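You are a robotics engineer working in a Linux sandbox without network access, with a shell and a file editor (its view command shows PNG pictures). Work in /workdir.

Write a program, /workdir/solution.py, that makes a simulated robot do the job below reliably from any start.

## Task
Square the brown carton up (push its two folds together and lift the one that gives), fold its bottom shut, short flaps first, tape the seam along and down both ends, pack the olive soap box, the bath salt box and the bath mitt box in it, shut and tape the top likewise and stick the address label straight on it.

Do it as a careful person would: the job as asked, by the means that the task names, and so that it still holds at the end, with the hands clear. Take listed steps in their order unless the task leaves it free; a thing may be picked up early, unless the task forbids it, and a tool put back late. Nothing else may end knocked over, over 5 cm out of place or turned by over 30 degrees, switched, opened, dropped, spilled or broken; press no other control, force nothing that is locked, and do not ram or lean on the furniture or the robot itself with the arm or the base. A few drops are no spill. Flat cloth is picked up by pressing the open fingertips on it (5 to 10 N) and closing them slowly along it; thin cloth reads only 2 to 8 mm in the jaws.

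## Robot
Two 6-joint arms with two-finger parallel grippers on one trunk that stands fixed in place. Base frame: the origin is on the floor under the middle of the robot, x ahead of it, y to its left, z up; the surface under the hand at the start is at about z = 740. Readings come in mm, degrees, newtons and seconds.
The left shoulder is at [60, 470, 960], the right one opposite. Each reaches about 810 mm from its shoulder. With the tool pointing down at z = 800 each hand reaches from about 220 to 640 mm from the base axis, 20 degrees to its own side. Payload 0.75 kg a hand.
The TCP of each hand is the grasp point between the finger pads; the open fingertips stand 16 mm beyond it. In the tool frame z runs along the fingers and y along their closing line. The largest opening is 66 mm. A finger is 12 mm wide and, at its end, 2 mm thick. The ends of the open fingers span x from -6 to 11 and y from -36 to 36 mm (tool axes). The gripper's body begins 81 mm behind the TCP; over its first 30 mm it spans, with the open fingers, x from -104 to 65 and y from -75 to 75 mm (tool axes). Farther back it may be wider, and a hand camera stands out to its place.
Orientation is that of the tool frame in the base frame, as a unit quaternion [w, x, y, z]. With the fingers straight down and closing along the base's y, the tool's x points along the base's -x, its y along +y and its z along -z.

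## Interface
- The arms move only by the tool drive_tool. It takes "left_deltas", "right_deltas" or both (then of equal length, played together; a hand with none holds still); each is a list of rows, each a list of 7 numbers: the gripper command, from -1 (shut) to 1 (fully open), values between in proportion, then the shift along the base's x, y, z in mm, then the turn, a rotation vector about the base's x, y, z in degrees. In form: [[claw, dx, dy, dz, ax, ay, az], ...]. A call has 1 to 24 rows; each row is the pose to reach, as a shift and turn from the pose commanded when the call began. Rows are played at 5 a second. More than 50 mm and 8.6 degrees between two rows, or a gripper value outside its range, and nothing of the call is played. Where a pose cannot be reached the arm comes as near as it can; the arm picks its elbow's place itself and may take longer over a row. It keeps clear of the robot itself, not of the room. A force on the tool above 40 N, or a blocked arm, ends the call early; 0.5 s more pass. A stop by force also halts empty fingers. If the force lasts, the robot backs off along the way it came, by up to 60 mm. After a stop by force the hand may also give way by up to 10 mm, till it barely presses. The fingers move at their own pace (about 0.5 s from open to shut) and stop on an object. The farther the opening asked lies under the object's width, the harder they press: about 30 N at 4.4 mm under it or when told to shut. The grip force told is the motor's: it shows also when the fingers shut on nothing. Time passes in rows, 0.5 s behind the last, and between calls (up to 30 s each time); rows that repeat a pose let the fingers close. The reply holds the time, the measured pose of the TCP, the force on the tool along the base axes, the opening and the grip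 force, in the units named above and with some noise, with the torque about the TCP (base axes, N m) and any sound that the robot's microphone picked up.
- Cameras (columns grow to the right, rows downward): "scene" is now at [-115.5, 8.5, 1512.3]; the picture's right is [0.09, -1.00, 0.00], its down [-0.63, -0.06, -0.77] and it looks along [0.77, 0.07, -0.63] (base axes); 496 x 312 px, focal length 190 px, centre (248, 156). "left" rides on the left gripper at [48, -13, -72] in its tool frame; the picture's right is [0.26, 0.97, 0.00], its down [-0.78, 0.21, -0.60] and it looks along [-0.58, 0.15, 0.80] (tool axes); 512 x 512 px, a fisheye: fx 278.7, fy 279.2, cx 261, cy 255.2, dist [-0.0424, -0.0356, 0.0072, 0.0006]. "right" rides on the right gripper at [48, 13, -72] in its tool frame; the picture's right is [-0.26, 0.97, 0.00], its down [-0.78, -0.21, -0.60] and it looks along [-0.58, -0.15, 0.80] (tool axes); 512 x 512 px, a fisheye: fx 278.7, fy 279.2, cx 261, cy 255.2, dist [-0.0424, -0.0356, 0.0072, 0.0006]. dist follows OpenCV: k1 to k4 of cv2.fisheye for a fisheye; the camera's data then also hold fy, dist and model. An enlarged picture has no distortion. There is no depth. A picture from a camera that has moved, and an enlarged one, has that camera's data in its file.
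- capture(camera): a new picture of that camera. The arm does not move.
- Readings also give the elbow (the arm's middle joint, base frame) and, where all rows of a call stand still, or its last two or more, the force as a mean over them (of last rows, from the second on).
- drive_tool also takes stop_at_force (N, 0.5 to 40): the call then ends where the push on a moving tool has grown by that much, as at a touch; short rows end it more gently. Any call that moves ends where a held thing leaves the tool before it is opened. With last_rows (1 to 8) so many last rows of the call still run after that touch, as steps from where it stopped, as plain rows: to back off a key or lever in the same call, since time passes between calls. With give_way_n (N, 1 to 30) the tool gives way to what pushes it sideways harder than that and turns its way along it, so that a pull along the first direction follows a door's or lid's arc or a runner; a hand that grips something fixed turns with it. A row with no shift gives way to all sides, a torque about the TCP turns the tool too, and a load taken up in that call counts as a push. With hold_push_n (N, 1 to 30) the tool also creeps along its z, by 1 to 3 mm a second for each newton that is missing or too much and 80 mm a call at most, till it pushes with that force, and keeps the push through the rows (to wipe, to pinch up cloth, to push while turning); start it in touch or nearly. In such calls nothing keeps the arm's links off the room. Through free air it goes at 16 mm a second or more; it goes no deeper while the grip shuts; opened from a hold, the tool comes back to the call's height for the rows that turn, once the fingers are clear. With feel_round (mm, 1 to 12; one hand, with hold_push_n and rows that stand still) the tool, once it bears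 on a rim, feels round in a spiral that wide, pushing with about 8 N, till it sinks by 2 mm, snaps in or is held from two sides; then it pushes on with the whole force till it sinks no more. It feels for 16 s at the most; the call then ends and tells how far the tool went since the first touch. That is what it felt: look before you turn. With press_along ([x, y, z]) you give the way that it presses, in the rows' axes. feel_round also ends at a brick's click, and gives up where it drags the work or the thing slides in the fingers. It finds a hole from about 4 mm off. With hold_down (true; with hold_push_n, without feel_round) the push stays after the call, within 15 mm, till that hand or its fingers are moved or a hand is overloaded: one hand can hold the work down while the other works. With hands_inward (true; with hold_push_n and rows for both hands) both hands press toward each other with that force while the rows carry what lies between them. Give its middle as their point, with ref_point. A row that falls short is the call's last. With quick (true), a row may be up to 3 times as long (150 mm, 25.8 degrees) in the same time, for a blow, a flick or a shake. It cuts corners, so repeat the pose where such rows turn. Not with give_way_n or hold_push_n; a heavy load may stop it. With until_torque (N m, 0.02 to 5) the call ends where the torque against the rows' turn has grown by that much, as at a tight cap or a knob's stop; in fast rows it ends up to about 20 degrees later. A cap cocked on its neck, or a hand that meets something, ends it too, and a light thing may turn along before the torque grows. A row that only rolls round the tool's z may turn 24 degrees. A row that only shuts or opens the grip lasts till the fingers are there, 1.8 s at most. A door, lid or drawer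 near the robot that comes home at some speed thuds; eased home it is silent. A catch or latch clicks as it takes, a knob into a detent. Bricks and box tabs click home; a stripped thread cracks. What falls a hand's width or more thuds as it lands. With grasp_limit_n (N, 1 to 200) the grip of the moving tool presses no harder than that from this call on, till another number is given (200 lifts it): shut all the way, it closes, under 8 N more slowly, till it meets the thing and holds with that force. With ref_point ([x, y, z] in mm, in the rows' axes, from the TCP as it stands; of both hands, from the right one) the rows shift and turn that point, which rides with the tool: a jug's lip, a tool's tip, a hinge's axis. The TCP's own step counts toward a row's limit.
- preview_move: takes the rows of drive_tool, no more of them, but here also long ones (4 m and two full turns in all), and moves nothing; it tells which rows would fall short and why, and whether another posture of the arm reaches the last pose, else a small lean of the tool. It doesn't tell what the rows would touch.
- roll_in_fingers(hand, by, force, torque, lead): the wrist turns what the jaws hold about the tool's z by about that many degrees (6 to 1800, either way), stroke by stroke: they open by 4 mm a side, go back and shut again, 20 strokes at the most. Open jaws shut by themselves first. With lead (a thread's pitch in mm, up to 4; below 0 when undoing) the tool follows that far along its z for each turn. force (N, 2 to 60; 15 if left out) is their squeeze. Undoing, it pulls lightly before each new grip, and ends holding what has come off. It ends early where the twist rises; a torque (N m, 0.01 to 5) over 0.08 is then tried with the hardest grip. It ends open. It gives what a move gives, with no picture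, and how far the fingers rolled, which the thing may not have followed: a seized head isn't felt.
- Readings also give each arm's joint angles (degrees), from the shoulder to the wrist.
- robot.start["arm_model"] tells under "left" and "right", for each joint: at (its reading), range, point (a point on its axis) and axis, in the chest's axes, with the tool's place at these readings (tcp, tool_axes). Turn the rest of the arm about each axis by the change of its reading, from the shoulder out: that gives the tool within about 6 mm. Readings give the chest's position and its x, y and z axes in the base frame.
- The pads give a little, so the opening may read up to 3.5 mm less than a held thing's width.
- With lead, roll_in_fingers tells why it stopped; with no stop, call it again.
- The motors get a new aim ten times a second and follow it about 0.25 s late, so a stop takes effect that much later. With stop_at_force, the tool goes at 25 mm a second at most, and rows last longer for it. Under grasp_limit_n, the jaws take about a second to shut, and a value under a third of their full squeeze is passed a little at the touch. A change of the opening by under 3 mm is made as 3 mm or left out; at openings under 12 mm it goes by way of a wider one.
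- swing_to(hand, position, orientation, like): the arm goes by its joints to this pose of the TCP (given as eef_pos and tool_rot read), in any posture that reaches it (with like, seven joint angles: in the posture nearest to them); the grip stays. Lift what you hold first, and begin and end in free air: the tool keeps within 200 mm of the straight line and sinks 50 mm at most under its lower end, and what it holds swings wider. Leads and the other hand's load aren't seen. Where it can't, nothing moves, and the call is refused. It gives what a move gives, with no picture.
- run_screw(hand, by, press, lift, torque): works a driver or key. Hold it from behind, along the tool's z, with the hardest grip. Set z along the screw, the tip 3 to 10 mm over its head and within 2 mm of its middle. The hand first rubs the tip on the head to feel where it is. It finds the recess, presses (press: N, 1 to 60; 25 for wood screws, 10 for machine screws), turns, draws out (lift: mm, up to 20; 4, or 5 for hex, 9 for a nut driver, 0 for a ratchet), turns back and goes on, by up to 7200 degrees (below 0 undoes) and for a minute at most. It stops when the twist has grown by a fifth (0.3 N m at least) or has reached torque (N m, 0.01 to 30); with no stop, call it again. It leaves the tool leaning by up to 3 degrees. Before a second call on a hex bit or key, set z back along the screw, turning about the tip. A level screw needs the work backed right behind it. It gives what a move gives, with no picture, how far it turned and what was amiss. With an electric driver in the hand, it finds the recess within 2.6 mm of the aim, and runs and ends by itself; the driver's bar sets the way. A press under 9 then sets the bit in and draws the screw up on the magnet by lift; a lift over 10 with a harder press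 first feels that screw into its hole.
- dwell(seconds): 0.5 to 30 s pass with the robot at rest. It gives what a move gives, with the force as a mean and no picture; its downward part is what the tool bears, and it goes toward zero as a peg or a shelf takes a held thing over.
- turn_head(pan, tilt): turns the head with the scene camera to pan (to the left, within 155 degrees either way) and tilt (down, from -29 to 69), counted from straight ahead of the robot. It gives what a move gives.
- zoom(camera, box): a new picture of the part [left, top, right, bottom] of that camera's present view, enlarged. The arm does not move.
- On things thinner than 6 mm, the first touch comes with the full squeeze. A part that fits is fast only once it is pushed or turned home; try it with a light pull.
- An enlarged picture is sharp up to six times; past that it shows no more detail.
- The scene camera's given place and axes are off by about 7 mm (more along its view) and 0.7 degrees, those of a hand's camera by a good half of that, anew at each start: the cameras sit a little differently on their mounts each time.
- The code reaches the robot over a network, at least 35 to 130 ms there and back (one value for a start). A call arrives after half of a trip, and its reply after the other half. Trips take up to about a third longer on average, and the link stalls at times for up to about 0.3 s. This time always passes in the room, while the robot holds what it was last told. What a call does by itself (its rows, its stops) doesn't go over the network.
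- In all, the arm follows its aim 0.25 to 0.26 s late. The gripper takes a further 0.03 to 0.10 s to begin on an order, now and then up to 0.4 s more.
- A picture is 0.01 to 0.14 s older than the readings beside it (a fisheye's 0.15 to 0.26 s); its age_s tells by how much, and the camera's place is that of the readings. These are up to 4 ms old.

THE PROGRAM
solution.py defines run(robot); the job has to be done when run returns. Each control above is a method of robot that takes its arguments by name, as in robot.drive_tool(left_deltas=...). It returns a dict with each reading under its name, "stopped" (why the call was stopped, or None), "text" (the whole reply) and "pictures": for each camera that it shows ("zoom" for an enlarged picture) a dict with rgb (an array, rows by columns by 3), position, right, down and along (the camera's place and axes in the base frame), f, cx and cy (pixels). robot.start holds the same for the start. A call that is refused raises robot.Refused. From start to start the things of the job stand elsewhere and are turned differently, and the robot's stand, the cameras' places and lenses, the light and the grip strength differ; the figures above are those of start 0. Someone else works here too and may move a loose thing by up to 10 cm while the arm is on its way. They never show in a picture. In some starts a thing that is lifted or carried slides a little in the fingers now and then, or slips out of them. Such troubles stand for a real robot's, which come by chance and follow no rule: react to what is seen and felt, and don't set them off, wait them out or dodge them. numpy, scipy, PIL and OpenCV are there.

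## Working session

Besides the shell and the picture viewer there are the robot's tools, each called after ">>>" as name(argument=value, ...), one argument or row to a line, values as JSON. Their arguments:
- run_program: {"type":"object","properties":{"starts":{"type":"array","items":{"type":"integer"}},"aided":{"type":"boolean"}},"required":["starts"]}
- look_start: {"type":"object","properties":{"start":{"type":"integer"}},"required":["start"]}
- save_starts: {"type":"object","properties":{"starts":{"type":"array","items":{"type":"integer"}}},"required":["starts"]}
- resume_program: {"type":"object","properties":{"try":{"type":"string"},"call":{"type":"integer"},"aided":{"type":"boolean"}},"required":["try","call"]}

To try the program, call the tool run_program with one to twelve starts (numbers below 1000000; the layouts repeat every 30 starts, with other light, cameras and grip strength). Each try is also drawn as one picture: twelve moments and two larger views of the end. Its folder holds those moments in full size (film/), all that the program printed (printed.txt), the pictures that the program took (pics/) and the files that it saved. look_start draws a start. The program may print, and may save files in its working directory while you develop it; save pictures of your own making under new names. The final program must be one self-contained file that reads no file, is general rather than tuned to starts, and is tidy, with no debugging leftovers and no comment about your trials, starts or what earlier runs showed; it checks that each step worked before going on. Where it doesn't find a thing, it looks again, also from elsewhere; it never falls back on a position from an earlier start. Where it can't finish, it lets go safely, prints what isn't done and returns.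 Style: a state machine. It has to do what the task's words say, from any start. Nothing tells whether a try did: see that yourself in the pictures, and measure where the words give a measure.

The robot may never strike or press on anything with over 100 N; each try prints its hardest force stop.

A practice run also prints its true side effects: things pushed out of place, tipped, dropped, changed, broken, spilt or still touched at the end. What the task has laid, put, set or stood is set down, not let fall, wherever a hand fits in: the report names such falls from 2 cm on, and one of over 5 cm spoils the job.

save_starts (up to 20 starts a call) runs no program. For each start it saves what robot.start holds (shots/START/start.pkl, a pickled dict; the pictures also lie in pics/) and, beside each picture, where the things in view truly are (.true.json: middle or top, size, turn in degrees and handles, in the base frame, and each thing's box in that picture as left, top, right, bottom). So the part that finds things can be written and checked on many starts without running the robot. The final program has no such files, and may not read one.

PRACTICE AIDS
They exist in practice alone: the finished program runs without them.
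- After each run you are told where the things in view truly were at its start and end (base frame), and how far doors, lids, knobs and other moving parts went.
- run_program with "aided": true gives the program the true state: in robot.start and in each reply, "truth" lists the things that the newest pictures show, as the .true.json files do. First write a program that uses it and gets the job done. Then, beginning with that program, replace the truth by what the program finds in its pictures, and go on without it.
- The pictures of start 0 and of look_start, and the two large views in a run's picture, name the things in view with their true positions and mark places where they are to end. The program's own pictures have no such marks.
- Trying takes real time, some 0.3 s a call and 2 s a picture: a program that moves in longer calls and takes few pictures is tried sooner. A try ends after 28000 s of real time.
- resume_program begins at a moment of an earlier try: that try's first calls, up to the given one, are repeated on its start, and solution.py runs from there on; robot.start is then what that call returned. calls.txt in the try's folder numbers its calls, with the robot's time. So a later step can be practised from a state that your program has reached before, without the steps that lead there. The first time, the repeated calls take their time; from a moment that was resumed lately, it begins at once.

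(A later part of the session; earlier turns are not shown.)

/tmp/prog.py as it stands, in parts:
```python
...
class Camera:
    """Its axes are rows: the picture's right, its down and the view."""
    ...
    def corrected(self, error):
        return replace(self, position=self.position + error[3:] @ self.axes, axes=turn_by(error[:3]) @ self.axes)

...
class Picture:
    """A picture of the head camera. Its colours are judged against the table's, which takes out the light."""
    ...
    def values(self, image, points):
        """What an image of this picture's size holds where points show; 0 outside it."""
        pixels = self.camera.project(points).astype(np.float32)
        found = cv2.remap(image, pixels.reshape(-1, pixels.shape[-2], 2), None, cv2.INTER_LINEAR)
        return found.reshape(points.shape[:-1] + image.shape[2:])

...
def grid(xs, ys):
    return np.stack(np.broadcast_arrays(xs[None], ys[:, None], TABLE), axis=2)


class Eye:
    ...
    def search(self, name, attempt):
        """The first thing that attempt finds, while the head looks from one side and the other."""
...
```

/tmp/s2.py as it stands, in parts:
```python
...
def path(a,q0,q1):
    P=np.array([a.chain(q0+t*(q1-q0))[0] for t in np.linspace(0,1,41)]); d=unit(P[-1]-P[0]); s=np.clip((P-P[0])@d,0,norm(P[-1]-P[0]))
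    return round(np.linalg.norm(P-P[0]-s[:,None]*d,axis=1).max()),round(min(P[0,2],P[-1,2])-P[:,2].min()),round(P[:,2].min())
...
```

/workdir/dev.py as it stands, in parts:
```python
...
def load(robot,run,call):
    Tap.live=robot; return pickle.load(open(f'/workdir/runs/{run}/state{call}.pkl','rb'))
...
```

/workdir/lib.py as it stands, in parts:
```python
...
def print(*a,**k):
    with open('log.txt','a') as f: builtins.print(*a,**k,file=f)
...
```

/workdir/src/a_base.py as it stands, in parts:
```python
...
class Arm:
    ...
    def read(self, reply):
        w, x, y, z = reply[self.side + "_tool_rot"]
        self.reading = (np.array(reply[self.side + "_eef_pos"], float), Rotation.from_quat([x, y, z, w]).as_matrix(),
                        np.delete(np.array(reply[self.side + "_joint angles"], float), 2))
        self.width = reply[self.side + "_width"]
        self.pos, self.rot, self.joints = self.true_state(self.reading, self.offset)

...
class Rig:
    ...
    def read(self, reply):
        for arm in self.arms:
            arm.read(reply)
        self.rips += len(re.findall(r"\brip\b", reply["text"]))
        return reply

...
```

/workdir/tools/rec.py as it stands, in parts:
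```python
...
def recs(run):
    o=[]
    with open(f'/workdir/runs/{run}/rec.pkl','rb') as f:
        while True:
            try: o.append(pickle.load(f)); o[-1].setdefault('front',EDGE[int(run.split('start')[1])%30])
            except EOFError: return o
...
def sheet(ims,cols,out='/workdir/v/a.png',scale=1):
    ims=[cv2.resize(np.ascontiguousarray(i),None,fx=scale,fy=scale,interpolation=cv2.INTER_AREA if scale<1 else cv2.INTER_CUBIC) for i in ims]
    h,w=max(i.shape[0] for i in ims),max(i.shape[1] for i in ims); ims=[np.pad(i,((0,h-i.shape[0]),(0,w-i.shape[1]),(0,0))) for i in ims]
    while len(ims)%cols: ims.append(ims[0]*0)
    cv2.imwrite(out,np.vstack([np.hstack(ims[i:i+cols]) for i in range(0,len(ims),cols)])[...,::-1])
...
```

```bash
cd /workdir && sed -n 1,330p src/c_eye.py
```

```text
# ---------------------------------------------------------------- pictures

PICTURE_SIZE = vec(496, 312)
FINGER_SHAPE = np.array([(x, y, TIP - back) for back in (0, 70) for x in (-5 - 0.3 * back, 5 + 0.17 * back) for y in (0.8, 1.8 + 0.39 * back)])


def ramp(values, low, high):
    return np.clip((values - low) / (high - low), 0, 1)


def region(x_range, y_range, z):
    return np.array([(x, y, z) for x in x_range for y in y_range], float)


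@dataclass
class Camera:
    """Its axes are rows: the picture's right, its down and the view."""
    position: np.ndarray
    axes: np.ndarray
    focal: float
    centre: np.ndarray

    @classmethod
    def of(cls, data):
        return cls(np.array(data["position"], float), np.array([data["right"], data["down"], data["along"]], float),
                   data["f"], vec(data["cx"], data["cy"]) - 0.5)

    def corrected(self, error):
        return replace(self, position=self.position + error[3:] @ self.axes, axes=turn_by(error[:3]) @ self.axes)

    def project(self, points):
        local = (points - self.position) @ self.axes.T
        return self.centre + self.focal * local[..., :2] / local[..., 2:]

    def on_level(self, pixel, z):
        ray = np.append((pixel - self.centre) / self.focal, 1) @ self.axes
        return self.position + ray * (z - self.position[2]) / ray[2]

    def scale(self, point):
        """Pixels to the millimetre there."""
        return self.focal / ((point - self.position) @ self.axes[2])


class Picture:
    """A picture of the head camera. Its colours are judged against the table's, which takes out the light."""

    def __init__(self, camera, rgb, table_colour, table_front=100.0):
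        self.camera = camera
        self.tone = np.log((rgb + 4.0) / (table_colour + 4)).astype(np.float32)
        red, blue = self.tone[..., 0] - self.tone[..., 1], self.tone[..., 2] - self.tone[..., 1]
        self.light = self.tone.max(axis=2)
        self.warmth = red - blue
        grey = 1 - ramp(np.maximum(np.abs(red - 0.03), np.abs(blue - 0.03)), 0.12, 0.2)
        self.colours = {
            "card": ramp(red, 0.08, 0.18) * ramp(-blue, 0.09, 0.19) * ramp(red, 1.1, 0.9),
            "red": ramp(red, 0.6, 0.8) * ramp(blue, -0.36, -0.24),
            "amber": ramp(red, 0.25, 0.4) * ramp(-blue, 0.33, 0.45),
            "green": ramp(-red, 0.15, 0.3) * ramp(-blue, 0.12, 0.27),
            "pink": ramp(red, 0.18, 0.3) * ramp(blue, -0.08, 0.04) * ramp(red, 0.95, 0.8),
            "blue": ramp(blue - red, 0.3, 0.5) * ramp(blue, 0.15, 0.3),
            "white": grey * ramp(self.tone.min(axis=2), 0.08, 0.22),
            "table": grey * ramp(red, 0.07, 0.04) * ramp(self.light, -0.8, -0.6) * ramp(self.light, 0.35, 0.25)}
        floor = self.silhouette([region((0, table_front + 10), (-900, 900), TABLE)])
        self.colours["card"] *= 1 - floor
        self.colours["dark"] = np.maximum((1 - self.colours["card"]) * ramp(self.light, -0.4, -0.55), floor)

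    def evidence(self, colour, *unsure):
        """From 1 where the colour shows to -1 where another one does; 0 on those that may hide it."""
        own = self.colours[colour]
        hidden = np.clip(sum((self.colours[name] for name in unsure), np.zeros_like(own)), 0, 1)
        return own - (1 - own) * (1 - hidden)

    def values(self, image, points):
        """What an image of this picture's size holds where points show; 0 outside it."""
        pixels = self.camera.project(points).astype(np.float32)
        found = cv2.remap(image, pixels.reshape(-1, pixels.shape[-2], 2), None, cv2.INTER_LINEAR)
        return found.reshape(points.shape[:-1] + image.shape[2:])

    def silhouette(self, shapes):
        """Mask of the convex shapes, each given by its corners."""
        mask = np.zeros(self.light.shape, np.uint8)
        for shape in shapes:
            pixels = np.round(16 * self.camera.project(shape)).astype(np.int32)
            cv2.fillConvexPoly(mask, cv2.convexHull(pixels), 1, shift=4)
        return mask

    def total(self, image, shapes):
        mask = self.silhouette(shapes)
        return cv2.mean(image, mask)[0] * cv2.countNonZero(mask)

    def share(self, image, shapes):
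        return cv2.mean(image, self.silhouette(shapes))[0]

    def blob(self, colour, region, z):
        """Middle of the largest patch of a colour that lies in a region, if it is at the height z; or None."""
        mask = (self.colours[colour] > 0.5) * self.silhouette([region])
        count, _, stats, middles = cv2.connectedComponentsWithStats(cv2.morphologyEx(mask, cv2.MORPH_CLOSE, np.ones((3, 3))))
        areas = stats[1:, cv2.CC_STAT_AREA] / self.camera.scale(region.mean(axis=0)) ** 2
        return self.camera.on_level(middles[1 + areas.argmax()], z) if count > 1 and areas.max() > 500 else None

    @cached_property
    def slopes(self):
        """Gradients of light and of warmth, but for those round the robot's hands."""
        clear = cv2.erode(1 - self.colours["dark"], np.ones((5, 5)))
        return np.dstack([clear * cv2.Sobel(cv2.GaussianBlur(image, (0, 0), 1.2), -1, dx, 1 - dx, scale=1 / 8)
                          for image in (self.light, self.warmth) for dx in (1, 0)]), clear

    def edge_support(self, faces):
        """How well the picture bears out those edges of the flat faces that the faces themselves do not hide."""
        eye = self.camera.position
        starts, ends = faces.reshape(-1, 3), np.roll(faces, -1, axis=1).reshape(-1, 3)
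        points = starts[:, None] + np.linspace(0.06, 0.94, 9)[:, None] * (ends - starts)[:, None]
        sides = faces[:, 1] - faces[:, 0], faces[:, 3] - faces[:, 0]
        frames = np.linalg.inv(np.stack([*sides, eye - faces[:, 0]], axis=2))
        local = np.einsum("fij,epj->epfi", frames, points - eye)
        reach = -1 / np.minimum(local[..., 2], -1e-9)
        hidden = ((reach < 0.992) & (np.abs(local[..., :2] * reach[..., None] - 0.5) < 0.5).all(axis=3)).any(axis=2)
        runs = self.camera.project(ends) - self.camera.project(starts)
        slopes, clear = (self.values(image, points) for image in self.slopes)
        lengths = np.linalg.norm(runs, axis=1, keepdims=True)
        across = np.abs(slopes[..., ::2] * runs[:, None, 1:] - slopes[..., 1::2] * runs[:, None, :1]).sum(axis=2)
        return np.sum(~hidden * (lengths * across / (across + 0.04 * lengths + 1e-9) - 0.3 * lengths * clear)) / 9

    def fingertips(self, pos, rot, width, reach):
        """Where the ends of the open fingers show, within reach of where this pose puts them, and how plainly."""
        half = 36
        darkness = cv2.copyMakeBorder(2 * ramp(np.exp(self.light), 0.8, 0.4) - 1, *[200] * 4, cv2.BORDER_CONSTANT, value=0)
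        scores, tips = [], []
        for side in (-1, 1):
            pixels = self.camera.project(pos + ((FINGER_SHAPE + width / 2 * EY) * (1, side, 1)) @ rot.T)
            tips.append(pixels[:4].mean(axis=0))
            fine = np.zeros((8 * (2 * half + 1),) * 2, np.uint8)
            cv2.fillConvexPoly(fine, cv2.convexHull(np.round(8 * (pixels - tips[-1] + half + 0.5) - 0.5).astype(np.int32)), 255)
            finger = cv2.resize(fine, None, fx=1 / 8, fy=1 / 8, interpolation=cv2.INTER_AREA).astype(np.float32)
            weight = cv2.getGaussianKernel(2 * half + 1, norm(pixels[4:].mean(axis=0) - tips[-1]) / 4, cv2.CV_32F)
            template = (finger - cv2.GaussianBlur(finger, (0, 0), 2)) * weight * weight.T
            window = cv2.getRectSubPix(darkness, (2 * (half + reach) + 1,) * 2, tuple(tips[-1] + 200))
            scores.append(cv2.matchTemplate(window, template / np.abs(template).sum(), cv2.TM_CCORR))
        spread = np.ones((19, 19), np.uint8)
        both = cv2.dilate(scores[0], spread) + cv2.dilate(scores[1], spread)
        near = cv2.dilate(np.uint8(both == both.max()), spread)
        peaks = [cv2.minMaxLoc(cv2.resize(score * near, None, fx=4, fy=4, interpolation=cv2.INTER_CUBIC)) for score in scores]
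        return (np.array([tip + (np.array(peak[3]) - 1.5) / 4 - reach for tip, peak in zip(tips, peaks)]),
                np.array([peak[1] for peak in peaks]))


def climb(score, start, steps, levels):
    """Pattern search for the highest score, with steps that are halved levels times."""
    best = np.array(start, float)
    top = score(best)
    for level in range(levels):
        for _ in range(20):
            origin = best
            for move in [*np.diag(np.asarray(steps) / 2 ** level), None]:
                for trial in (best + move, best - move) if move is not None else (2 * best - origin,):
                    value = score(trial)
                    if value > top:
                        best, top = trial, value
                        break
            if best is origin:
                break
    return top, best


def fit_carton(picture, prior, flaps=(), wide=False):
    """The carton near prior, with its shear and the given flaps' angles, and the length of its edges that show."""
    not_tape = ramp(picture.warmth, 1.0, 0.85)
    evidence = picture.evidence("card", "dark", "green", "pink", "blue", "red") * not_tape

    def carton(x):
        sheared = replace(prior, shear=prior.shear + x[3] * (prior.shear > 10)).with_flaps({f: x[4 + i] for i, f in enumerate(flaps)})
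        return sheared.moved(prior.middle + vec(x[0], x[1], 0), x[2])

    def slabs(x):
        faces, normals = carton(x).panels()
        return np.hstack([faces, faces + CARD * normals[:, None]]), normals

    def outline_score(x):
        return picture.total(evidence, slabs(x)[0]) - (0.2 if prior.lying else 2) * x[3] ** 2 - 1e4 * max(abs(x[2]) - 75, 0)

    def edge_score(x):
        corners, normals = slabs(x)
        outside = np.sum(normals * (picture.camera.position - corners[:, 0]), axis=1) > 0
        return picture.edge_support(np.where(outside[:, None, None], corners[:, 4:], corners[:, :4]))

    def full_score(x):
        return outline_score(x) + 4 * edge_score(x)

    rest = [prior.flaps[flap] for flap in flaps]
    starts = [(0, 0, angle, 0) for angle in ((0, -30, 30, -60, 60) if wide else (0,))]
    _, x = max((climb(lambda x: outline_score([*x, *rest]), start, (24, 24, 10, 12), 3) for start in starts), key=lambda fit: fit[0])
    x = np.append(x, rest)
    for rounds in range(2):
        fits = [climb(lambda pose: full_score([*pose, *x[4:]]), start, (3, 3, 2, 2), 3) for start in (x[:4], np.zeros(4))]
        _, x[:4] = max(fits, key=lambda fit: fit[0])
        for i in range(4, len(x)):
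            angles = [angle for angle in range(-60 if flaps[i - 4] == BACK_BOTTOM else -15, 96, 3) if abs(angle - rest[i - 4]) <= 48]
            x[i] = max(angles, key=lambda angle: full_score(np.where(np.arange(len(x)) == i, angle, x)))
        if not flaps:
            break
    not_card = picture.share(np.maximum(-evidence, 0), slabs(x)[0])
    return carton(x), edge_score(x) / picture.camera.scale(prior.middle) - 3000 * max(not_card - 0.07, 0)


def fit_box(picture, kind, spot, foot=TABLE + BOARD[2]):
    colours = picture.colours
    evidence = colours[kind.colour] + 0.3 * (1 - sum(colours[other.colour] for other in BOXES)) - 1.3 * (colours["table"] + colours["card"])

    def box(x):
        return Box(kind, vec(x[0], x[1], foot + kind.size[2]), x[2])

    def score(x):
        return picture.total(evidence, [box(x).corners]) + 4 * picture.edge_support(box(x).corners[BOX_FACES])

    _, x = max((climb(lambda x: picture.total(evidence, [box(x).corners]), (*spot[:2], yaw), (12, 12, 16), 3) for yaw in range(0, 180, 45)),
               key=lambda fit: fit[0])
    _, x = max((climb(score, x + (0, 0, change), (2, 2, 3), 3) for change in range(-24, 25, 8)), key=lambda fit: fit[0])
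    return box(x), picture.share(colours[kind.colour], [box(x).corners])


def fit_gun(picture, spot):
    red = picture.evidence("red", "dark")
    roll = np.maximum(red, picture.evidence("amber", "dark"))

    def gun(x):
        axes = turn(EZ, x[2])
        return Gun(vec(x[0], x[1], GUN_LYING_Z) - axes @ ROLL, axes)

    def parts(x):
        placed = gun(x)
        return [placed.origin + shape @ placed.axes.T for shape in (HANDLE_SHAPE, HUB_SHAPE, ROLL_SHAPE)]

    def score(x):
        handle, hub, tape = parts(x)
        return picture.total(red, [handle, hub]) + picture.total(roll, [tape])

    _, x = max((climb(score, (*spot[:2], yaw), (12, 12, 8), 6) for yaw in (0, -25, 25, -50, 50)), key=lambda fit: fit[0])
    handle, hub, _ = parts(x)
    return gun(x), min(picture.share(picture.colours["red"], [hub]), 1 + picture.share(np.minimum(red, 0), [handle]))


def fit_label(picture, spot):
    evidence = cv2.morphologyEx(picture.evidence("white"), cv2.MORPH_CLOSE, np.ones((7, 7)))

    def label(x):
        return Label(vec(x[0], x[1], spot[2]), heading(x[2]))

    def score(x):
        return picture.total(evidence, [label(x).corners]) + 4 * picture.edge_support(label(x).corners[None])

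    _, x = max((climb(lambda x: picture.total(evidence, [label(x).corners]), (*spot[:2], yaw), (8, 8, 12), 3) for yaw in (0, -45, 45, 90)),
               key=lambda fit: fit[0])
    _, x = climb(score, (*x[:2], wrap(x[2], 180)), (1, 1, 1.5), 3)
    return label(x), picture.share(evidence, [label(x).corners])


# ---------------------------------------------------------------- the eye

HEAD_TILT, HEAD_PANS = 50.0, (0.0, 18.0, -18.0)
CAMERA_SPREAD, OFFSET_SPREAD = vec(0.45, 0.45, 0.45, 4, 4, 7), vec(1.4, 0.3, 0.3, 3, 1.3, 2.7)
WORK_MIDDLE = vec(430, 0, TABLE)
PLAIN_EDGES, LEAST_EDGES = 480.0, 300.0
# The brown side plate of the tape gun passes for tape, and makes the gun seem turned toward it.
OUTLINE_BIAS = vec(0.6, 2, -2)


def grid(xs, ys):
    return np.stack(np.broadcast_arrays(xs[None], ys[:, None], TABLE), axis=2)


class Eye:
    """Finds things with the head camera, and calibrates that camera and the arms against each other."""

    def __init__(self, rig):
        self.rig, self.robot = rig, rig.robot
        self.camera = self.table_colour = self.pan = None
        self.error, self.front = np.zeros(6), 100.0
        self.sightings, self.touches = [], []

    def face(self, pan):
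        if pan == self.pan:
            return
        self.robot.turn_head(pan=pan, tilt=HEAD_TILT)
        data = self.robot.capture(camera="scene")["pictures"]["scene"]
        self.pan, self.camera = pan, Camera.of(data)
        if self.table_colour is None:
            tones = Picture(self.camera, data["rgb"], vec(120, 128, 120))
            samples = tones.values(data["rgb"], grid(np.arange(330, 600, 10), np.arange(-600, 600, 10))).reshape(-1, 3) + 1.0
            greyish = np.abs(np.log(samples[:, ::2] / samples[:, 1:2]) + 0.06).max(axis=1) < 0.15
            self.table_colour = np.median(samples[greyish], axis=0)

    def zoom(self, point, half_width):
        camera = self.camera.corrected(self.error)
        half = min(half_width * camera.scale(point) / PICTURE_SIZE[0], 0.5) * PICTURE_SIZE
        middle = np.clip(camera.project(point), half, PICTURE_SIZE - half)
        data = self.robot.zoom(camera="scene", box=[round(v) for v in (*(middle - half), *(middle + half))])["pictures"]["zoom"]
        return Camera.of(data), data["rgb"]

    def picture(self, camera, rgb):
        return Picture(camera.corrected(self.error), rgb, self.table_colour, self.front)

    def look(self, point, half_width):
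        return self.picture(*self.zoom(point, half_width))

    def overview(self):
        return self.look(WORK_MIDDLE, 760)

    def search(self, name, attempt):
        """The first thing that attempt finds, while the head looks from one side and the other."""
        for pan in HEAD_PANS:
            self.face(pan)
            found = attempt()
            if found is not None:
                return found
        raise Trouble(f"the {name} is not to be seen")

    # ------------------------------------------------------------ calibration

    def sight_hand(self, arm):
        self.sightings.append((arm, arm.reading, arm.width, *self.zoom(arm.pos, 180)))

    def note_touch(self, arm, z):
        self.touches.append((arm, arm.reading, z))

    def calibrate(self):
        """Fit the camera's error and the joints' offsets to the sighted fingertips and the touches of the table."""
        arms = self.rig.arms
```

```bash
cd /workdir && sed -n 330,480p src/c_eye.py; python3 - <<'E'
import sys; sys.path.insert(0,'tools')
from rec import *
R=recs('095_start575368')
print([(r['call'],r['kind']) for r in R][:40])
E
```

```text
        def pose(x, arm, reading):
            return arm.true_state(reading, x[6:].reshape(2, 6)[arms.index(arm)])[:2]

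        def residuals(x):
            misses = []
            for (arm, reading, width, camera, _), (pixels, plainness) in zip(self.sightings, seen):
                pos, rot = pose(x, arm, reading)
                ends = pos + np.array([(0, side * (width / 2 + 1.3), TIP) for side in (-1, 1)]) @ rot.T
                misses.append((camera.corrected(x[:6]).project(ends) - pixels) / camera.scale(pos) * (plainness > 0.3)[:, None])
            heights = [pos[2] + TIP * rot[2, 2] - z for arm, reading, z in self.touches for pos, rot in [pose(x, arm, reading)]]
            misses = np.ravel(misses) / 0.8
            return np.concatenate([np.sign(misses) * np.sqrt(loss(misses ** 2)), heights,
                                   x / np.r_[CAMERA_SPREAD, OFFSET_SPREAD, OFFSET_SPREAD]])

        def mild(square):
            return 2 * np.sqrt(1 + square) - 2

        x = np.concatenate([self.error, *(arm.offset for arm in arms)])
        for reach, loss in ((52, mild), (12, mild), (8, np.log1p))[2 * bool(x.any()):]:
            seen = [self.picture(camera, rgb).fingertips(*pose(x, arm, reading), width, reach)
                    for arm, reading, width, camera, rgb in self.sightings]
            fit = least_squares(residuals, x)
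            x, self.error = fit.x, fit.x[:6]
        for arm, offset in zip(arms, x[6:].reshape(2, 6)):
            arm.set_offset(offset)
        misses = np.linalg.norm(fit.fun[:4 * len(seen)].reshape(-1, 2, 2), axis=2)
        good = (0 < misses) & (misses < 1.7)
        return [int(good[[sighting[0] is arm for sighting in self.sightings]].sum()) for arm in arms]

    # ------------------------------------------------------------ things

    def flat_carton(self):
        return self.likeliest([Carton(vec(440, y, TABLE + CARD), turn(EZ, -95)) for y in (20, 160)])

    def likeliest(self, guesses, *flaps):
        """The carton, from the rough guess that fits it best; of its flaps, those given are measured too."""
        def attempt():
            picture = self.look(guesses[0].middle, 520)
            rough, _ = max((fit_carton(picture, guess, wide=True) for guess in guesses), key=lambda fit: fit[1])
            carton, edges = fit_carton(self.look(rough.middle, 300), rough, flaps)
            return carton if edges > LEAST_EDGES else None

        return self.search("carton", attempt)

    def nearest(self, prior, *flaps):
        self.face(0)
        return fit_carton(self.look(prior.middle, 300), prior, flaps)

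    def carton(self, prior, *flaps):
        carton, edges = self.nearest(prior, *flaps)
        return carton if edges > PLAIN_EDGES and norm(carton.middle - prior.middle) < 40 else self.likeliest([prior], *flaps)

    def glimpse(self, prior, *flaps):
        """The carton while the hands hide much of it; prior, if too little of it shows."""
        carton, edges = self.nearest(prior, *flaps)
        print("  glimpse", round(edges))
        return carton if edges > LEAST_EDGES and carton.is_near(prior, 35, 14) else prior

    def is_taped(self, top, run, across):
        """Whether the seam, and the wall under its last end, are warmer in colour than the card on either side."""
        seam = top + np.arange(-90, 91, 15)[:, None] * run
        wall = top + SEAM / 2 * run - vec(12, 22, 32)[:, None] * EZ
        picture = self.look(top, 260)
        points = np.vstack([seam, wall])[:, None] + vec(-12, 12, -48, -40, 40, 48)[:, None] * across
        warmth = picture.values(cv2.GaussianBlur(picture.warmth, (0, 0), 1), points)
        contrast = warmth[:, :2].min(axis=1) - np.median(warmth[:, 2:], axis=1)
        print("  tape", np.round(100 * contrast).astype(int).tolist())
        return contrast[:len(seam)].min() > 0.2 and contrast[len(seam):].min() > 0.04

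    def shows_inside(self, carton, kind):
        picture = self.look(carton.middle, 300)
        inside = np.array([carton.point(u * LENGTH / 2, v * HEIGHT / 2, w * WIDTH) for u in (-1, 1) for v in (0, 1) for w in (0, 1)])
        return picture.total(picture.colours[kind.colour], [inside]) > 300 * picture.camera.scale(carton.middle) ** 2

    def still_shows(self, label):
        picture = self.look(label.middle, 180)
        print("  white", picture.share(picture.colours["white"], [label.corners]))
        return picture.share(picture.colours["white"], [label.corners]) > 0.3

    def held_gun(self, gun, arm):
        """The gun as it now sits in the jaws: by its handle and roll, and more finely by the tape on its roller."""
        origin, axes = gun.pose(arm.pos, arm.rot)
        picture = self.look(origin + axes @ vec(60, -20, 0), 250)
        red, tape = picture.evidence("red", "dark"), 2 * ramp(picture.warmth, 0.8, 1.1) - 1
        roll = np.maximum(red, picture.evidence("amber", "dark")) / 10

        def covered(image, held, *shapes):
            origin, axes = held.pose(arm.pos, arm.rot)
            return picture.total(image, [origin + shape @ axes.T for shape in shapes]) / picture.camera.scale(origin) ** 2

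        def body_score(x):
            held = gun.slipped(x[0], (x[1], 0, x[2]))
            return covered(red, held, HANDLE_SHAPE, NECK_SHAPE) + covered(roll, held, ROLL_SHAPE)

        fits = [climb(body_score, start, (4, 6, 6), 4) for start in ((0, 0, 0), (14, 0, 0), (0, 12, 0), (-5, 0, -18))]
        angle, along, across = max(fits, key=lambda fit: fit[0])[1] - OUTLINE_BIAS
        slide = vec(along * (abs(along) > 9 and arm.width < HANDLE + 0.4), 0, across * (abs(across) > 10))
        rough = angle - math.degrees((across - slide[2]) / (ROLLER - gun.hand_pos)[0])

        def roller_score(x):
            return covered(tape, gun.slipped(x[0], slide), ROLLER_FRONT + x[1] * EY)

        start = max(itertools.product(rough + np.arange(-5, 6), range(-18, 13, 3)), key=roller_score)
        area, (fine, _) = climb(roller_score, start, (0.6, 2), 2)
        print("  pivot", rough, round(fine, 1), round(area), slide)
        return gun.slipped(fine if area > 180 else rough - 1.2, slide)

    def is_raised(self, carton, flap):
        """Whether a flap of the flat carton casts a shadow on the one below it."""
        picture = self.look(carton.middle, 300)
        hinge, along, out, _ = carton.with_flaps({flap: 0.0}).flap_frame(flap)
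        points = hinge + np.linspace(-0.35, 0.35, 15)[:, None] * along + np.arange(-60, 58, 3)[:, None, None] * out
        light = picture.values(picture.light, points).mean(axis=1)
        print("  shadow", round(float(np.median(light) - light.min()), 2))
        return np.median(light) - light.min() > 0.5

    def find(self, name, colour, place, half_width, fit, least_share):
        """A thing that shows as a patch of colour in a region: where that lies, then the thing's shape fitted to it."""
        def attempt():
            spot = self.overview().blob(colour, place, place[0, 2])
            if spot is not None:
                thing, share = fit(self.look(spot, half_width), spot)
                return thing if share > least_share else None

        return self.search(name, attempt)

    def gun(self):
        return self.find("tape gun", "red", region((230, 720), (-560, 20), GUN_LYING_Z), 270, fit_gun, 0.55)

    def box(self, kind):
        return self.find(kind.name, kind.colour, region((200, 780), (40, 700), TABLE + 45), 190,
                         lambda picture, spot: fit_box(picture, kind, spot), 0.3)

    def label(self, least_share=0.8):
        return self.find("label", "white", region((250, 600), (-700, -250), FEEDER_Z), 180, fit_label, least_share)

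    def stuck_label(self, place):
        return self.find("label", "white", outline(place.middle, 0, (260, 260)), 180, fit_label, 0.8)

    def lane(self, pin):
        """The table's front edge, the foot of the leaflet that stands behind the work, and what lies on either side."""
        picture = self.overview()
        xs, ys = np.arange(204, 800, 2), np.arange(-450, 450, 6)
        table = picture.values(picture.colours["table"] * (picture.light > -0.35), grid(xs, ys)) > 0.5
        self.front = np.percentile(xs[cv2.erode(np.uint8(table), np.ones((1, 5)), anchor=(0, 0)).argmax(axis=1)], 30)
        white = np.uint8(picture.values(picture.colours["white"], grid(xs, ys)) > 0.5) * (np.abs(ys - 70) < 200)[:, None]
        board = cv2.morphologyEx(white, cv2.MORPH_OPEN, np.ones((5, 5))).any(axis=0) & (xs > 500)
        return Lane(self.front, xs[board][0] if board.any() else xs[-1], pin, self.gun(), [self.box(kind) for kind in BOXES])
[(49, 'red tape gun'), (51, 'olive soap box'), (53, 'bath salt box'), (55, 'bath mitt box'), (57, 'wide'), (60, 'confirm'), (67, 'confirm'), (76, 'carton'), (80, 'confirm'), (88, 'wide'), (89, 'carton'), (93, 'confirm'), (101, 'wide'), (102, 'carton'), (106, 'confirm'), (114, 'wide'), (115, 'carton'), (119, 'confirm'), (127, 'wide'), (128, 'carton'), (131, 'confirm'), (138, 'confirm'), (147, 'carton'), (151, 'confirm'), (159, 'wide'), (160, 'carton'), (164, 'confirm')]
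```

```bash
cd /workdir && sed -n 40,52p runs/095_start575368/calls.txt | cut -c1-160; ls runs/095_start575368/pics | head -30; grep -n "lane\|Lane" dev.py | head
```

```text
40 53.8 s swing_to
41 53.8 s zoom
42 58.2 s swing_to
43 58.3 s zoom
44 60.5 s swing_to
45 60.5 s zoom
46 65.1 s swing_to
47 67.8 s zoom
48 67.9 s zoom
49 67.9 s zoom
50 68.2 s zoom
51 68.2 s zoom
52 68.6 s zoom
000_left.json
000_left.png
000_right.json
000_right.png
000_scene.json
000_scene.png
004_scene.json
004_scene.png
006_zoom.json
006_zoom.png
008_zoom.json
008_zoom.png
011_zoom.json
011_zoom.png
013_zoom.json
013_zoom.png
015_zoom.json
015_zoom.png
017_zoom.json
017_zoom.png
020_zoom.json
020_zoom.png
022_zoom.json
022_zoom.png
025_zoom.json
025_zoom.png
027_zoom.json
027_zoom.png
031_zoom.json
031_zoom.png
99:    def lane(s,p): l=Eye.lane(s,p); log('  lane',l.front,l.back,l.pin); return l
```

```bash
cd /workdir && python3 - <<'E'
import sys; sys.path.insert(0,'tools')
from rec import *
im=cv2.imread('runs/095_start575368/pics/047_zoom.png'); cv2.imwrite('v/a.png',cv2.resize(im,None,fx=2.2,fy=2.2,interpolation=cv2.INTER_CUBIC))
E
```

```text
(no output)
```

View /workdir/v/a.png

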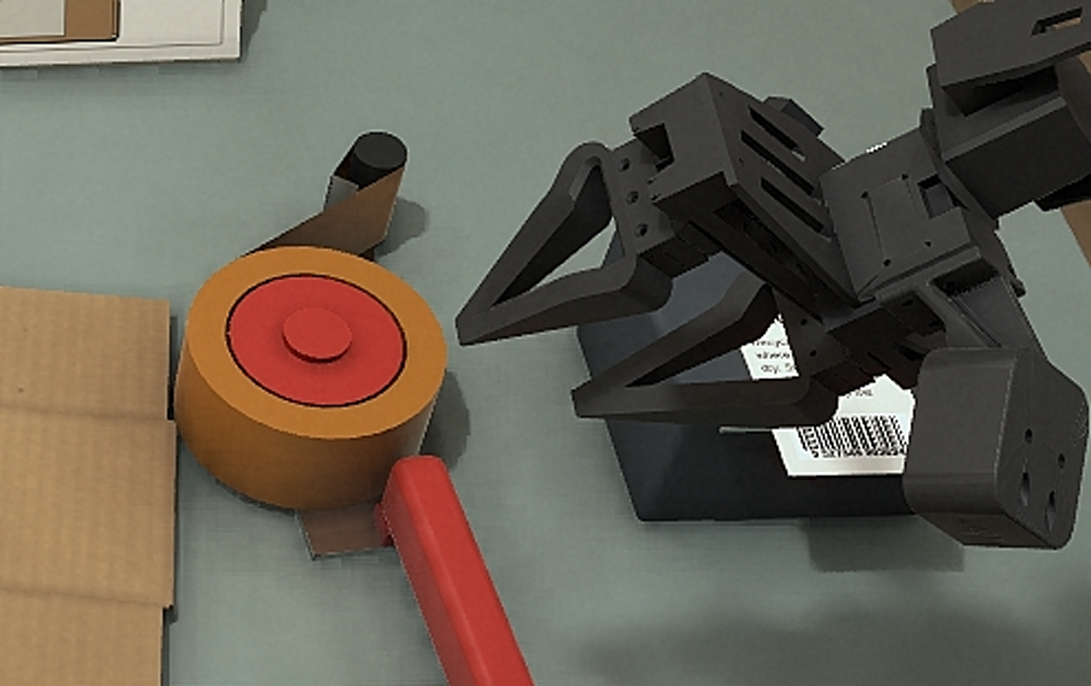

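```bash
cd /workdir && ls runs/095_start575368/pics | sed -n 40,60p | grep png; python3 - <<'E'
import sys; sys.path.insert(0,'tools')
from rec import *
import glob
f=sorted(glob.glob('runs/095_start575368/pics/0[45]*_zoom.png')); f=[x for x in f if int(x.split('/')[-1][:3])>47][0]; print(f)
im=cv2.imread(f); cv2.imwrite('v/a.png',cv2.resize(im,None,fx=2.2,fy=2.2,interpolation=cv2.INTER_CUBIC))
E
```

```text
042_zoom.png
045_zoom.png
047_zoom.png
050_zoom.png
052_zoom.png
055_zoom.png
056_zoom.png
057_zoom.png
058_zoom.png
059_zoom.png
060_zoom.png
runs/095_start575368/pics/050_zoom.png
```

View /workdir/v/a.png

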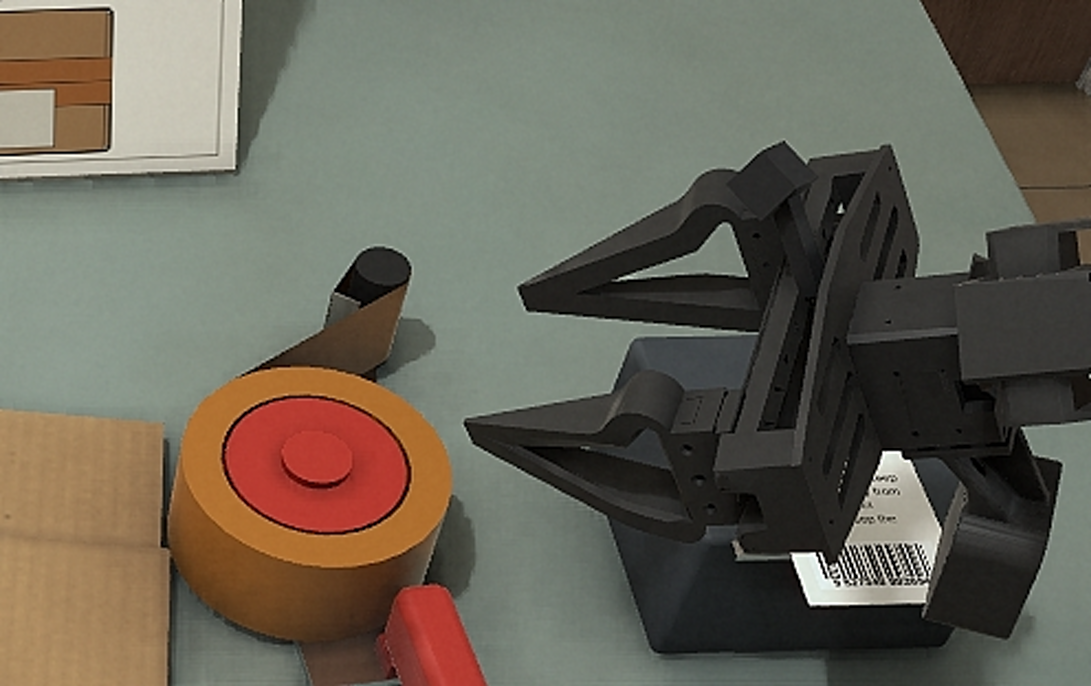

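```bash
cd /workdir && python3 - <<'E'
import sys; sys.path.insert(0,'tools')
from rec import *
im=cv2.imread('runs/095_start575368/pics/055_zoom.png'); cv2.imwrite('v/a.png',cv2.resize(im,None,fx=2.2,fy=2.2,interpolation=cv2.INTER_CUBIC))
E
cat runs/095_start575368/pics/055_zoom.json | tr -d ' \n'
```

```text
{"position":[-124.7,-0.2,1496.0],"right":[-0.0016,-1.0,0.0],"down":[-0.7652,0.0013,-0.6438],"along":[0.6438,-0.0011,-0.7652],"f":304.2,"cx":246.7,"cy":136.9,"age_s":0.056}
```

View /workdir/v/a.png

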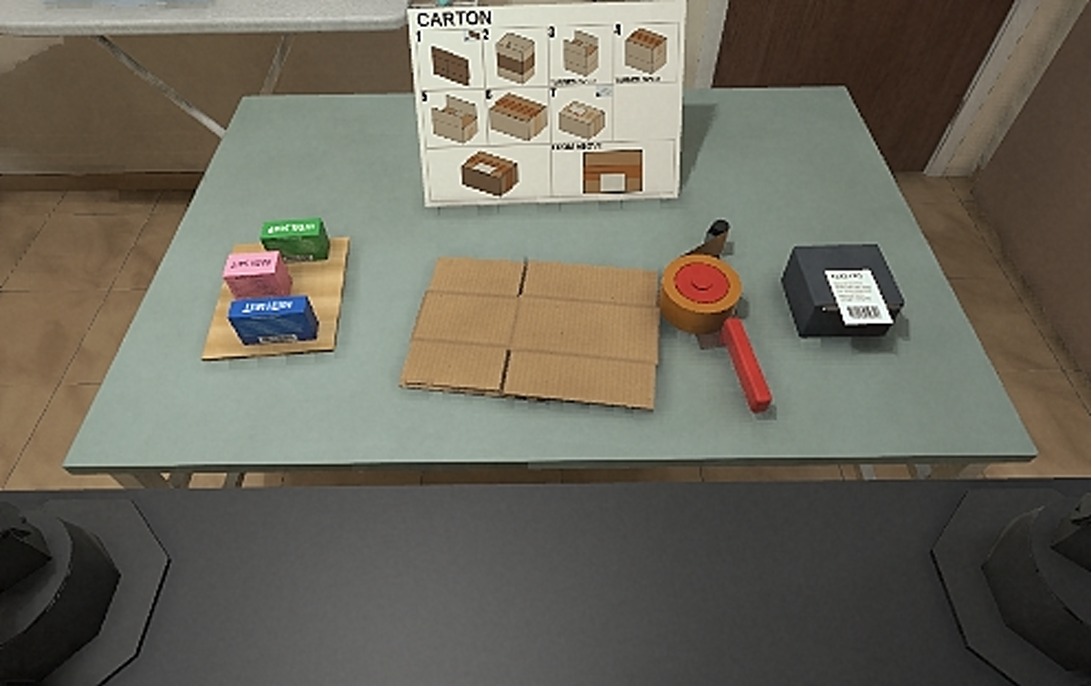

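```bash
cd /workdir && cat > /tmp/lane.py <<'E'
import sys; sys.path.insert(0,'/workdir/tools')
from rec import *
import json,glob,os,re
def overview(run):
    R=recs(run); r=R[0]
    for f in sorted(glob.glob(f'/workdir/runs/{run}/pics/0[4-7]*_zoom.json')):
        d=json.load(open(f))
        if d['f']<400:
            return Picture(Camera.of(d).corrected(r['error']),cv2.imread(f[:-4]+'png')[...,::-1],r['col']),cv2.imread(f[:-4]+'png')[...,::-1],r
if __name__=='__main__':
    p,rgb,r=overview('095_start575368'); print(r['col'])
    sheet([rgb,np.uint8(np.dstack([p.colours['white']]*3)*255),np.uint8(np.dstack([np.clip(p.tone.min(axis=2)+0.3,0,1)]*3)*255),np.uint8(np.dstack([p.colours['table']]*3)*255)],2,scale=1.1)
E
python3 /tmp/lane.py
```

```text
[131. 140. 129.]
```

View /workdir/v/a.png

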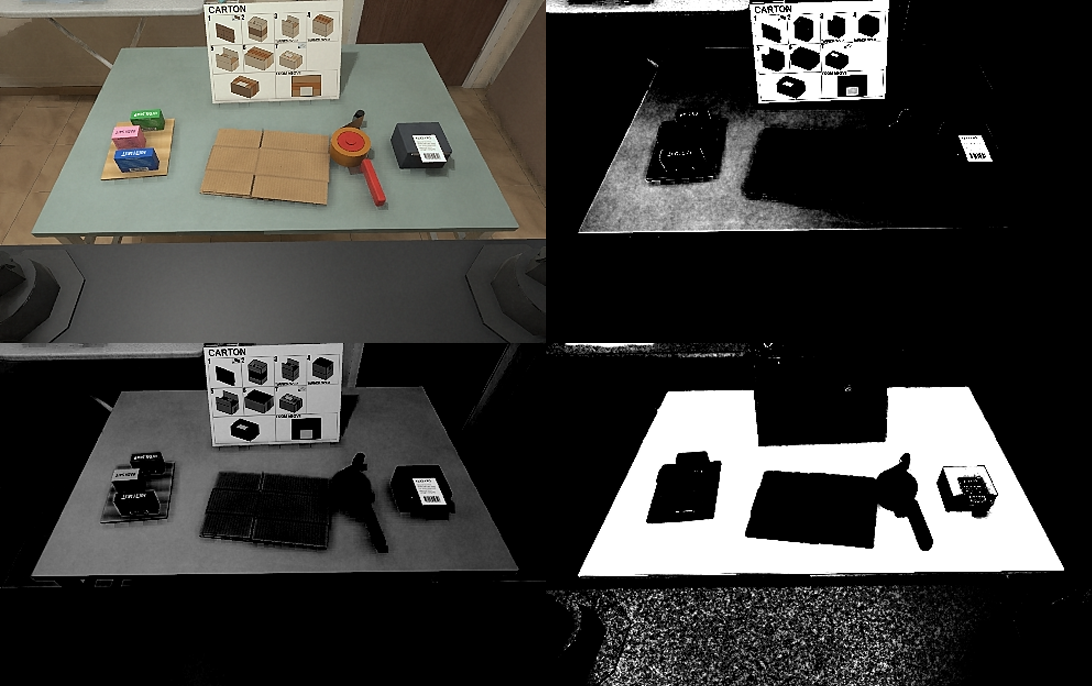

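```bash
cd /workdir && cat > /tmp/lane2.py <<'E'
import sys; sys.path.insert(0,'/tmp')
from lane import *
for run in sorted(os.listdir('/workdir/runs')):
    if not (80<=int(run[:3])<=95) or not os.path.exists(f'/workdir/runs/{run}/rec.pkl'): continue
    try:
        o=overview(run)
        if o is None: continue
        p,rgb,r=o
        m=re.search(r'lane (\S+) (\S+)',open(f'/workdir/runs/{run}/log.txt').read())
        if not m: continue
    except Exception as e: continue
    red=p.tone[...,0]-p.tone[...,1]; blue=p.tone[...,2]-p.tone[...,1]; mn=p.tone.min(axis=2)
    xs, ys = np.arange(204, 800, 2), np.arange(-450, 450, 6)
    g=grid(xs,ys); T=p.values(p.colours['table'],g)>0.9; M=p.values(mn,g); Rd=p.values(red,g); B=p.values(blue,g)
    W=(p.values(p.colours['white'],g)>0.5)&~T&(xs>520)[None]&(np.abs(ys-50)<200)[:,None]
    out=[]
    for w in (p.colours['white'],p.colours['white']*(1-p.colours['table'])):
        white = np.uint8(p.values(w, g) > 0.5) * (np.abs(ys - 70) < 200)[:, None]
        board = cv2.morphologyEx(white, cv2.MORPH_OPEN, np.ones((5, 5))).any(axis=0) & (xs > 500)
        out.append(xs[board][0] if board.any() else xs[-1])
    lab=(p.values(p.colours['white'],grid(np.arange(300,700,3),np.arange(-700,-250,3))+vec(0,0,FEEDER_Z-TABLE))>0.5)
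    gl=grid(np.arange(300,700,3),np.arange(-700,-250,3))+vec(0,0,FEEDER_Z-TABLE)
    print(run,int(run.split('start')[1])%30,m.group(2),*out,'| table min99 %.2f red99 %.3f'%(np.percentile(M[T],99),np.percentile(Rd[T&(M>-0.1)],99)),
      '| leaf',*(['%.2f %.3f %.3f'%(np.median(M[W]),np.percentile(Rd[W],10),np.median(B[W]))] if W.sum()>20 else ['-']),
      '| label %.2f %.3f'%(np.median(p.values(mn,gl)[lab]),np.median(p.values(red,gl)[lab])) if lab.any() else '')
E
python3 /tmp/lane2.py
```

```text
080_start1 1 778 778 778 | table min99 0.10 red99 0.021 | leaf 0.23 0.080 0.006 | label 0.41 0.065
080_start12 12 684 684 684 | table min99 0.08 red99 0.014 | leaf 0.28 0.092 0.014 | label 0.38 0.061
080_start2 2 692 692 692 | table min99 0.16 red99 0.012 | leaf 0.37 0.074 -0.001 | label 0.44 0.055
080_start40 10 634 634 634 | table min99 0.17 red99 0.010 | leaf 0.38 0.084 0.009 | label 0.50 0.051
080_start54 24 704 704 704 | table min99 0.16 red99 0.020 | leaf 0.29 0.083 0.000 | label 0.45 0.053
080_start59 29 670 670 670 | table min99 0.10 red99 0.008 | leaf 0.33 0.051 0.007 | label 0.40 0.027
080_start7 7 700 700 700 | table min99 0.16 red99 0.022 | leaf 0.35 0.080 -0.002 | label 0.45 0.050
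080_start9 9 682 682 682 | table min99 0.11 red99 0.001 | leaf 0.32 0.070 0.023 | label 0.28 0.061
081_start1 1 774 774 774 | table min99 0.09 red99 0.021 | leaf 0.22 0.081 0.003 | label 0.40 0.066
081_start2 2 692 692 692 | table min99 0.15 red99 0.010 | leaf 0.36 0.074 -0.000 | label 0.45 0.053
081_start21 21 676 676 676 | table min99 0.06 red99 0.010 | leaf 0.23 0.083 0.010 | label 0.39 0.042
081_start27 27 726 726 726 | table min99 0.19 red99 0.017 | leaf 0.39 0.086 0.004 | label 0.51 0.055
081_start38 8 758 758 758 | table min99 0.14 red99 0.013 | leaf 0.22 0.068 -0.003 | label 0.37 0.030
081_start40 10 632 632 632 | table min99 0.17 red99 0.016 | leaf 0.37 0.090 0.008 | label 0.49 0.059
081_start54 24 704 704 704 | table min99 0.16 red99 0.019 | leaf 0.29 0.082 -0.000 | label 0.45 0.054
081_start59 29 676 676 676 | table min99 0.10 red99 0.009 | leaf 0.33 0.052 0.008 | label 0.40 0.027
083_start0 0 698 698 700 | table min99 0.14 red99 0.015 | leaf 0.36 0.074 0.005 | label 0.46 0.046
083_start1 1 780 780 780 | table min99 0.09 red99 0.022 | leaf 0.20 0.081 0.003 | label 0.41 0.066
083_start20 20 750 750 750 | table min99 0.10 red99 0.015 | leaf 0.26 0.073 0.009 | label 0.41 0.053
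083_start22 22 646 646 646 | table min99 0.18 red99 0.008 | leaf 0.36 0.071 0.001 | label 0.49 0.013
083_start27 27 724 724 724 | table min99 0.19 red99 0.013 | leaf 0.39 0.076 -0.003 | label 0.51 0.048
083_start54 24 700 700 700 | table min99 0.16 red99 0.026 | leaf 0.29 0.089 -0.000 | label 0.45 0.061
083_start59 29 676 676 676 | table min99 0.10 red99 0.009 | leaf 0.33 0.052 0.004 | label 0.40 0.027
083_start7 7 700 700 700 | table min99 0.16 red99 0.023 | leaf 0.34 0.080 -0.003 | label 0.44 0.051
085_start108281 11 606 606 606 | table min99 0.12 red99 0.019 | leaf 0.32 0.024 0.005 | label 0.36 0.007
085_start199203 3 728 728 728 | table min99 0.09 red99 0.009 | leaf 0.28 0.062 -0.011 | label 0.38 0.038
085_start202029 9 684 684 684 | table min99 0.09 red99 0.018 | leaf 0.29 0.088 0.006 | label 0.26 0.076
085_start318433 13 688 688 688 | table min99 0.15 red99 0.012 | leaf 0.33 0.003 0.011 | label 0.34 0.011
085_start595219 19 702 702 702 | table min99 0.11 red99 0.009 | leaf 0.30 0.078 0.020 | label 0.41 0.055
085_start607626 6 628 628 628 | table min99 0.07 red99 0.013 | leaf 0.29 0.089 0.006 | label 0.38 0.057
085_start692404 4 718 718 718 | table min99 0.11 red99 0.008 | leaf 0.30 0.073 -0.005 | label 0.40 0.042
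085_start809200 10 610 610 636 | table min99 0.15 red99 -0.013 | leaf 0.47 -0.071 0.041 | label 0.57 -0.002
093_start191805 15 626.0 626 626 | table min99 -0.00 red99 0.006 | leaf 0.20 0.090 0.004 | label 0.32 0.059
093_start202029 9 684.0 684 684 | table min99 0.10 red99 0.018 | leaf 0.29 0.087 0.006 | label 0.25 0.076
093_start221746 16 750.0 750 750 | table min99 0.08 red99 0.013 | leaf 0.24 0.079 0.005 | label 0.38 0.047
093_start35 5 575.0 550 550 | table min99 0.01 red99 0.013 | leaf 0.26 0.083 0.005 | label 0.32 0.055
093_start456407 17 700.0 700 700 | table min99 0.05 red99 0.003 | leaf 0.22 0.062 -0.005 | label 0.32 0.028
093_start595219 19 702.0 702 702 | table min99 0.11 red99 0.009 | leaf 0.30 0.078 0.020 | label 0.41 0.056
093_start761149 19 706.0 706 706 | table min99 0.15 red99 0.010 | leaf 0.33 0.078 0.004 | label 0.47 0.050
093_start767178 18 724.0 724 724 | table min99 0.20 red99 0.012 | leaf 0.37 0.068 0.003 | label 0.52 0.036
093_start809200 10 608.0 608 636 | table min99 0.15 red99 -0.015 | leaf 0.47 -0.071 0.041 | label 0.57 -0.002
093_start892814 14 682.0 682 682 | table min99 0.07 red99 0.004 | leaf 0.27 0.041 0.001 | label 0.32 0.038
095_start202029 9 680.0 680 680 | table min99 0.09 red99 0.015 | leaf 0.29 0.083 0.005 | label 0.25 0.073
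095_start221746 16 750.0 750 750 | table min99 0.08 red99 0.014 | leaf 0.24 0.080 0.005 | label 0.38 0.048
095_start343286 26 752.0 752 752 | table min99 0.19 red99 0.015 | leaf 0.32 0.075 -0.010 | label 0.43 0.068
095_start54 24 704.0 704 704 | table min99 0.16 red99 0.020 | leaf 0.29 0.082 -0.000 | label 0.45 0.054
095_start575368 28 527.0 502 720 | table min99 0.18 red99 0.006 | leaf 0.37 0.064 -0.001 | label 0.48 0.040
095_start809200 10 610.0 610 632 | table min99 0.15 red99 -0.017 | leaf 0.47 -0.068 0.041 | label 0.58 -0.002
095_start835313 23 698.0 698 698 | table min99 0.17 red99 0.010 | leaf 0.38 0.070 0.026 | label 0.47 0.034
095_start895525 25 794.0 794 794 | table min99 0.06 red99 0.009 | leaf 0.17 0.082 0.010 | label 0.34 0.050
```

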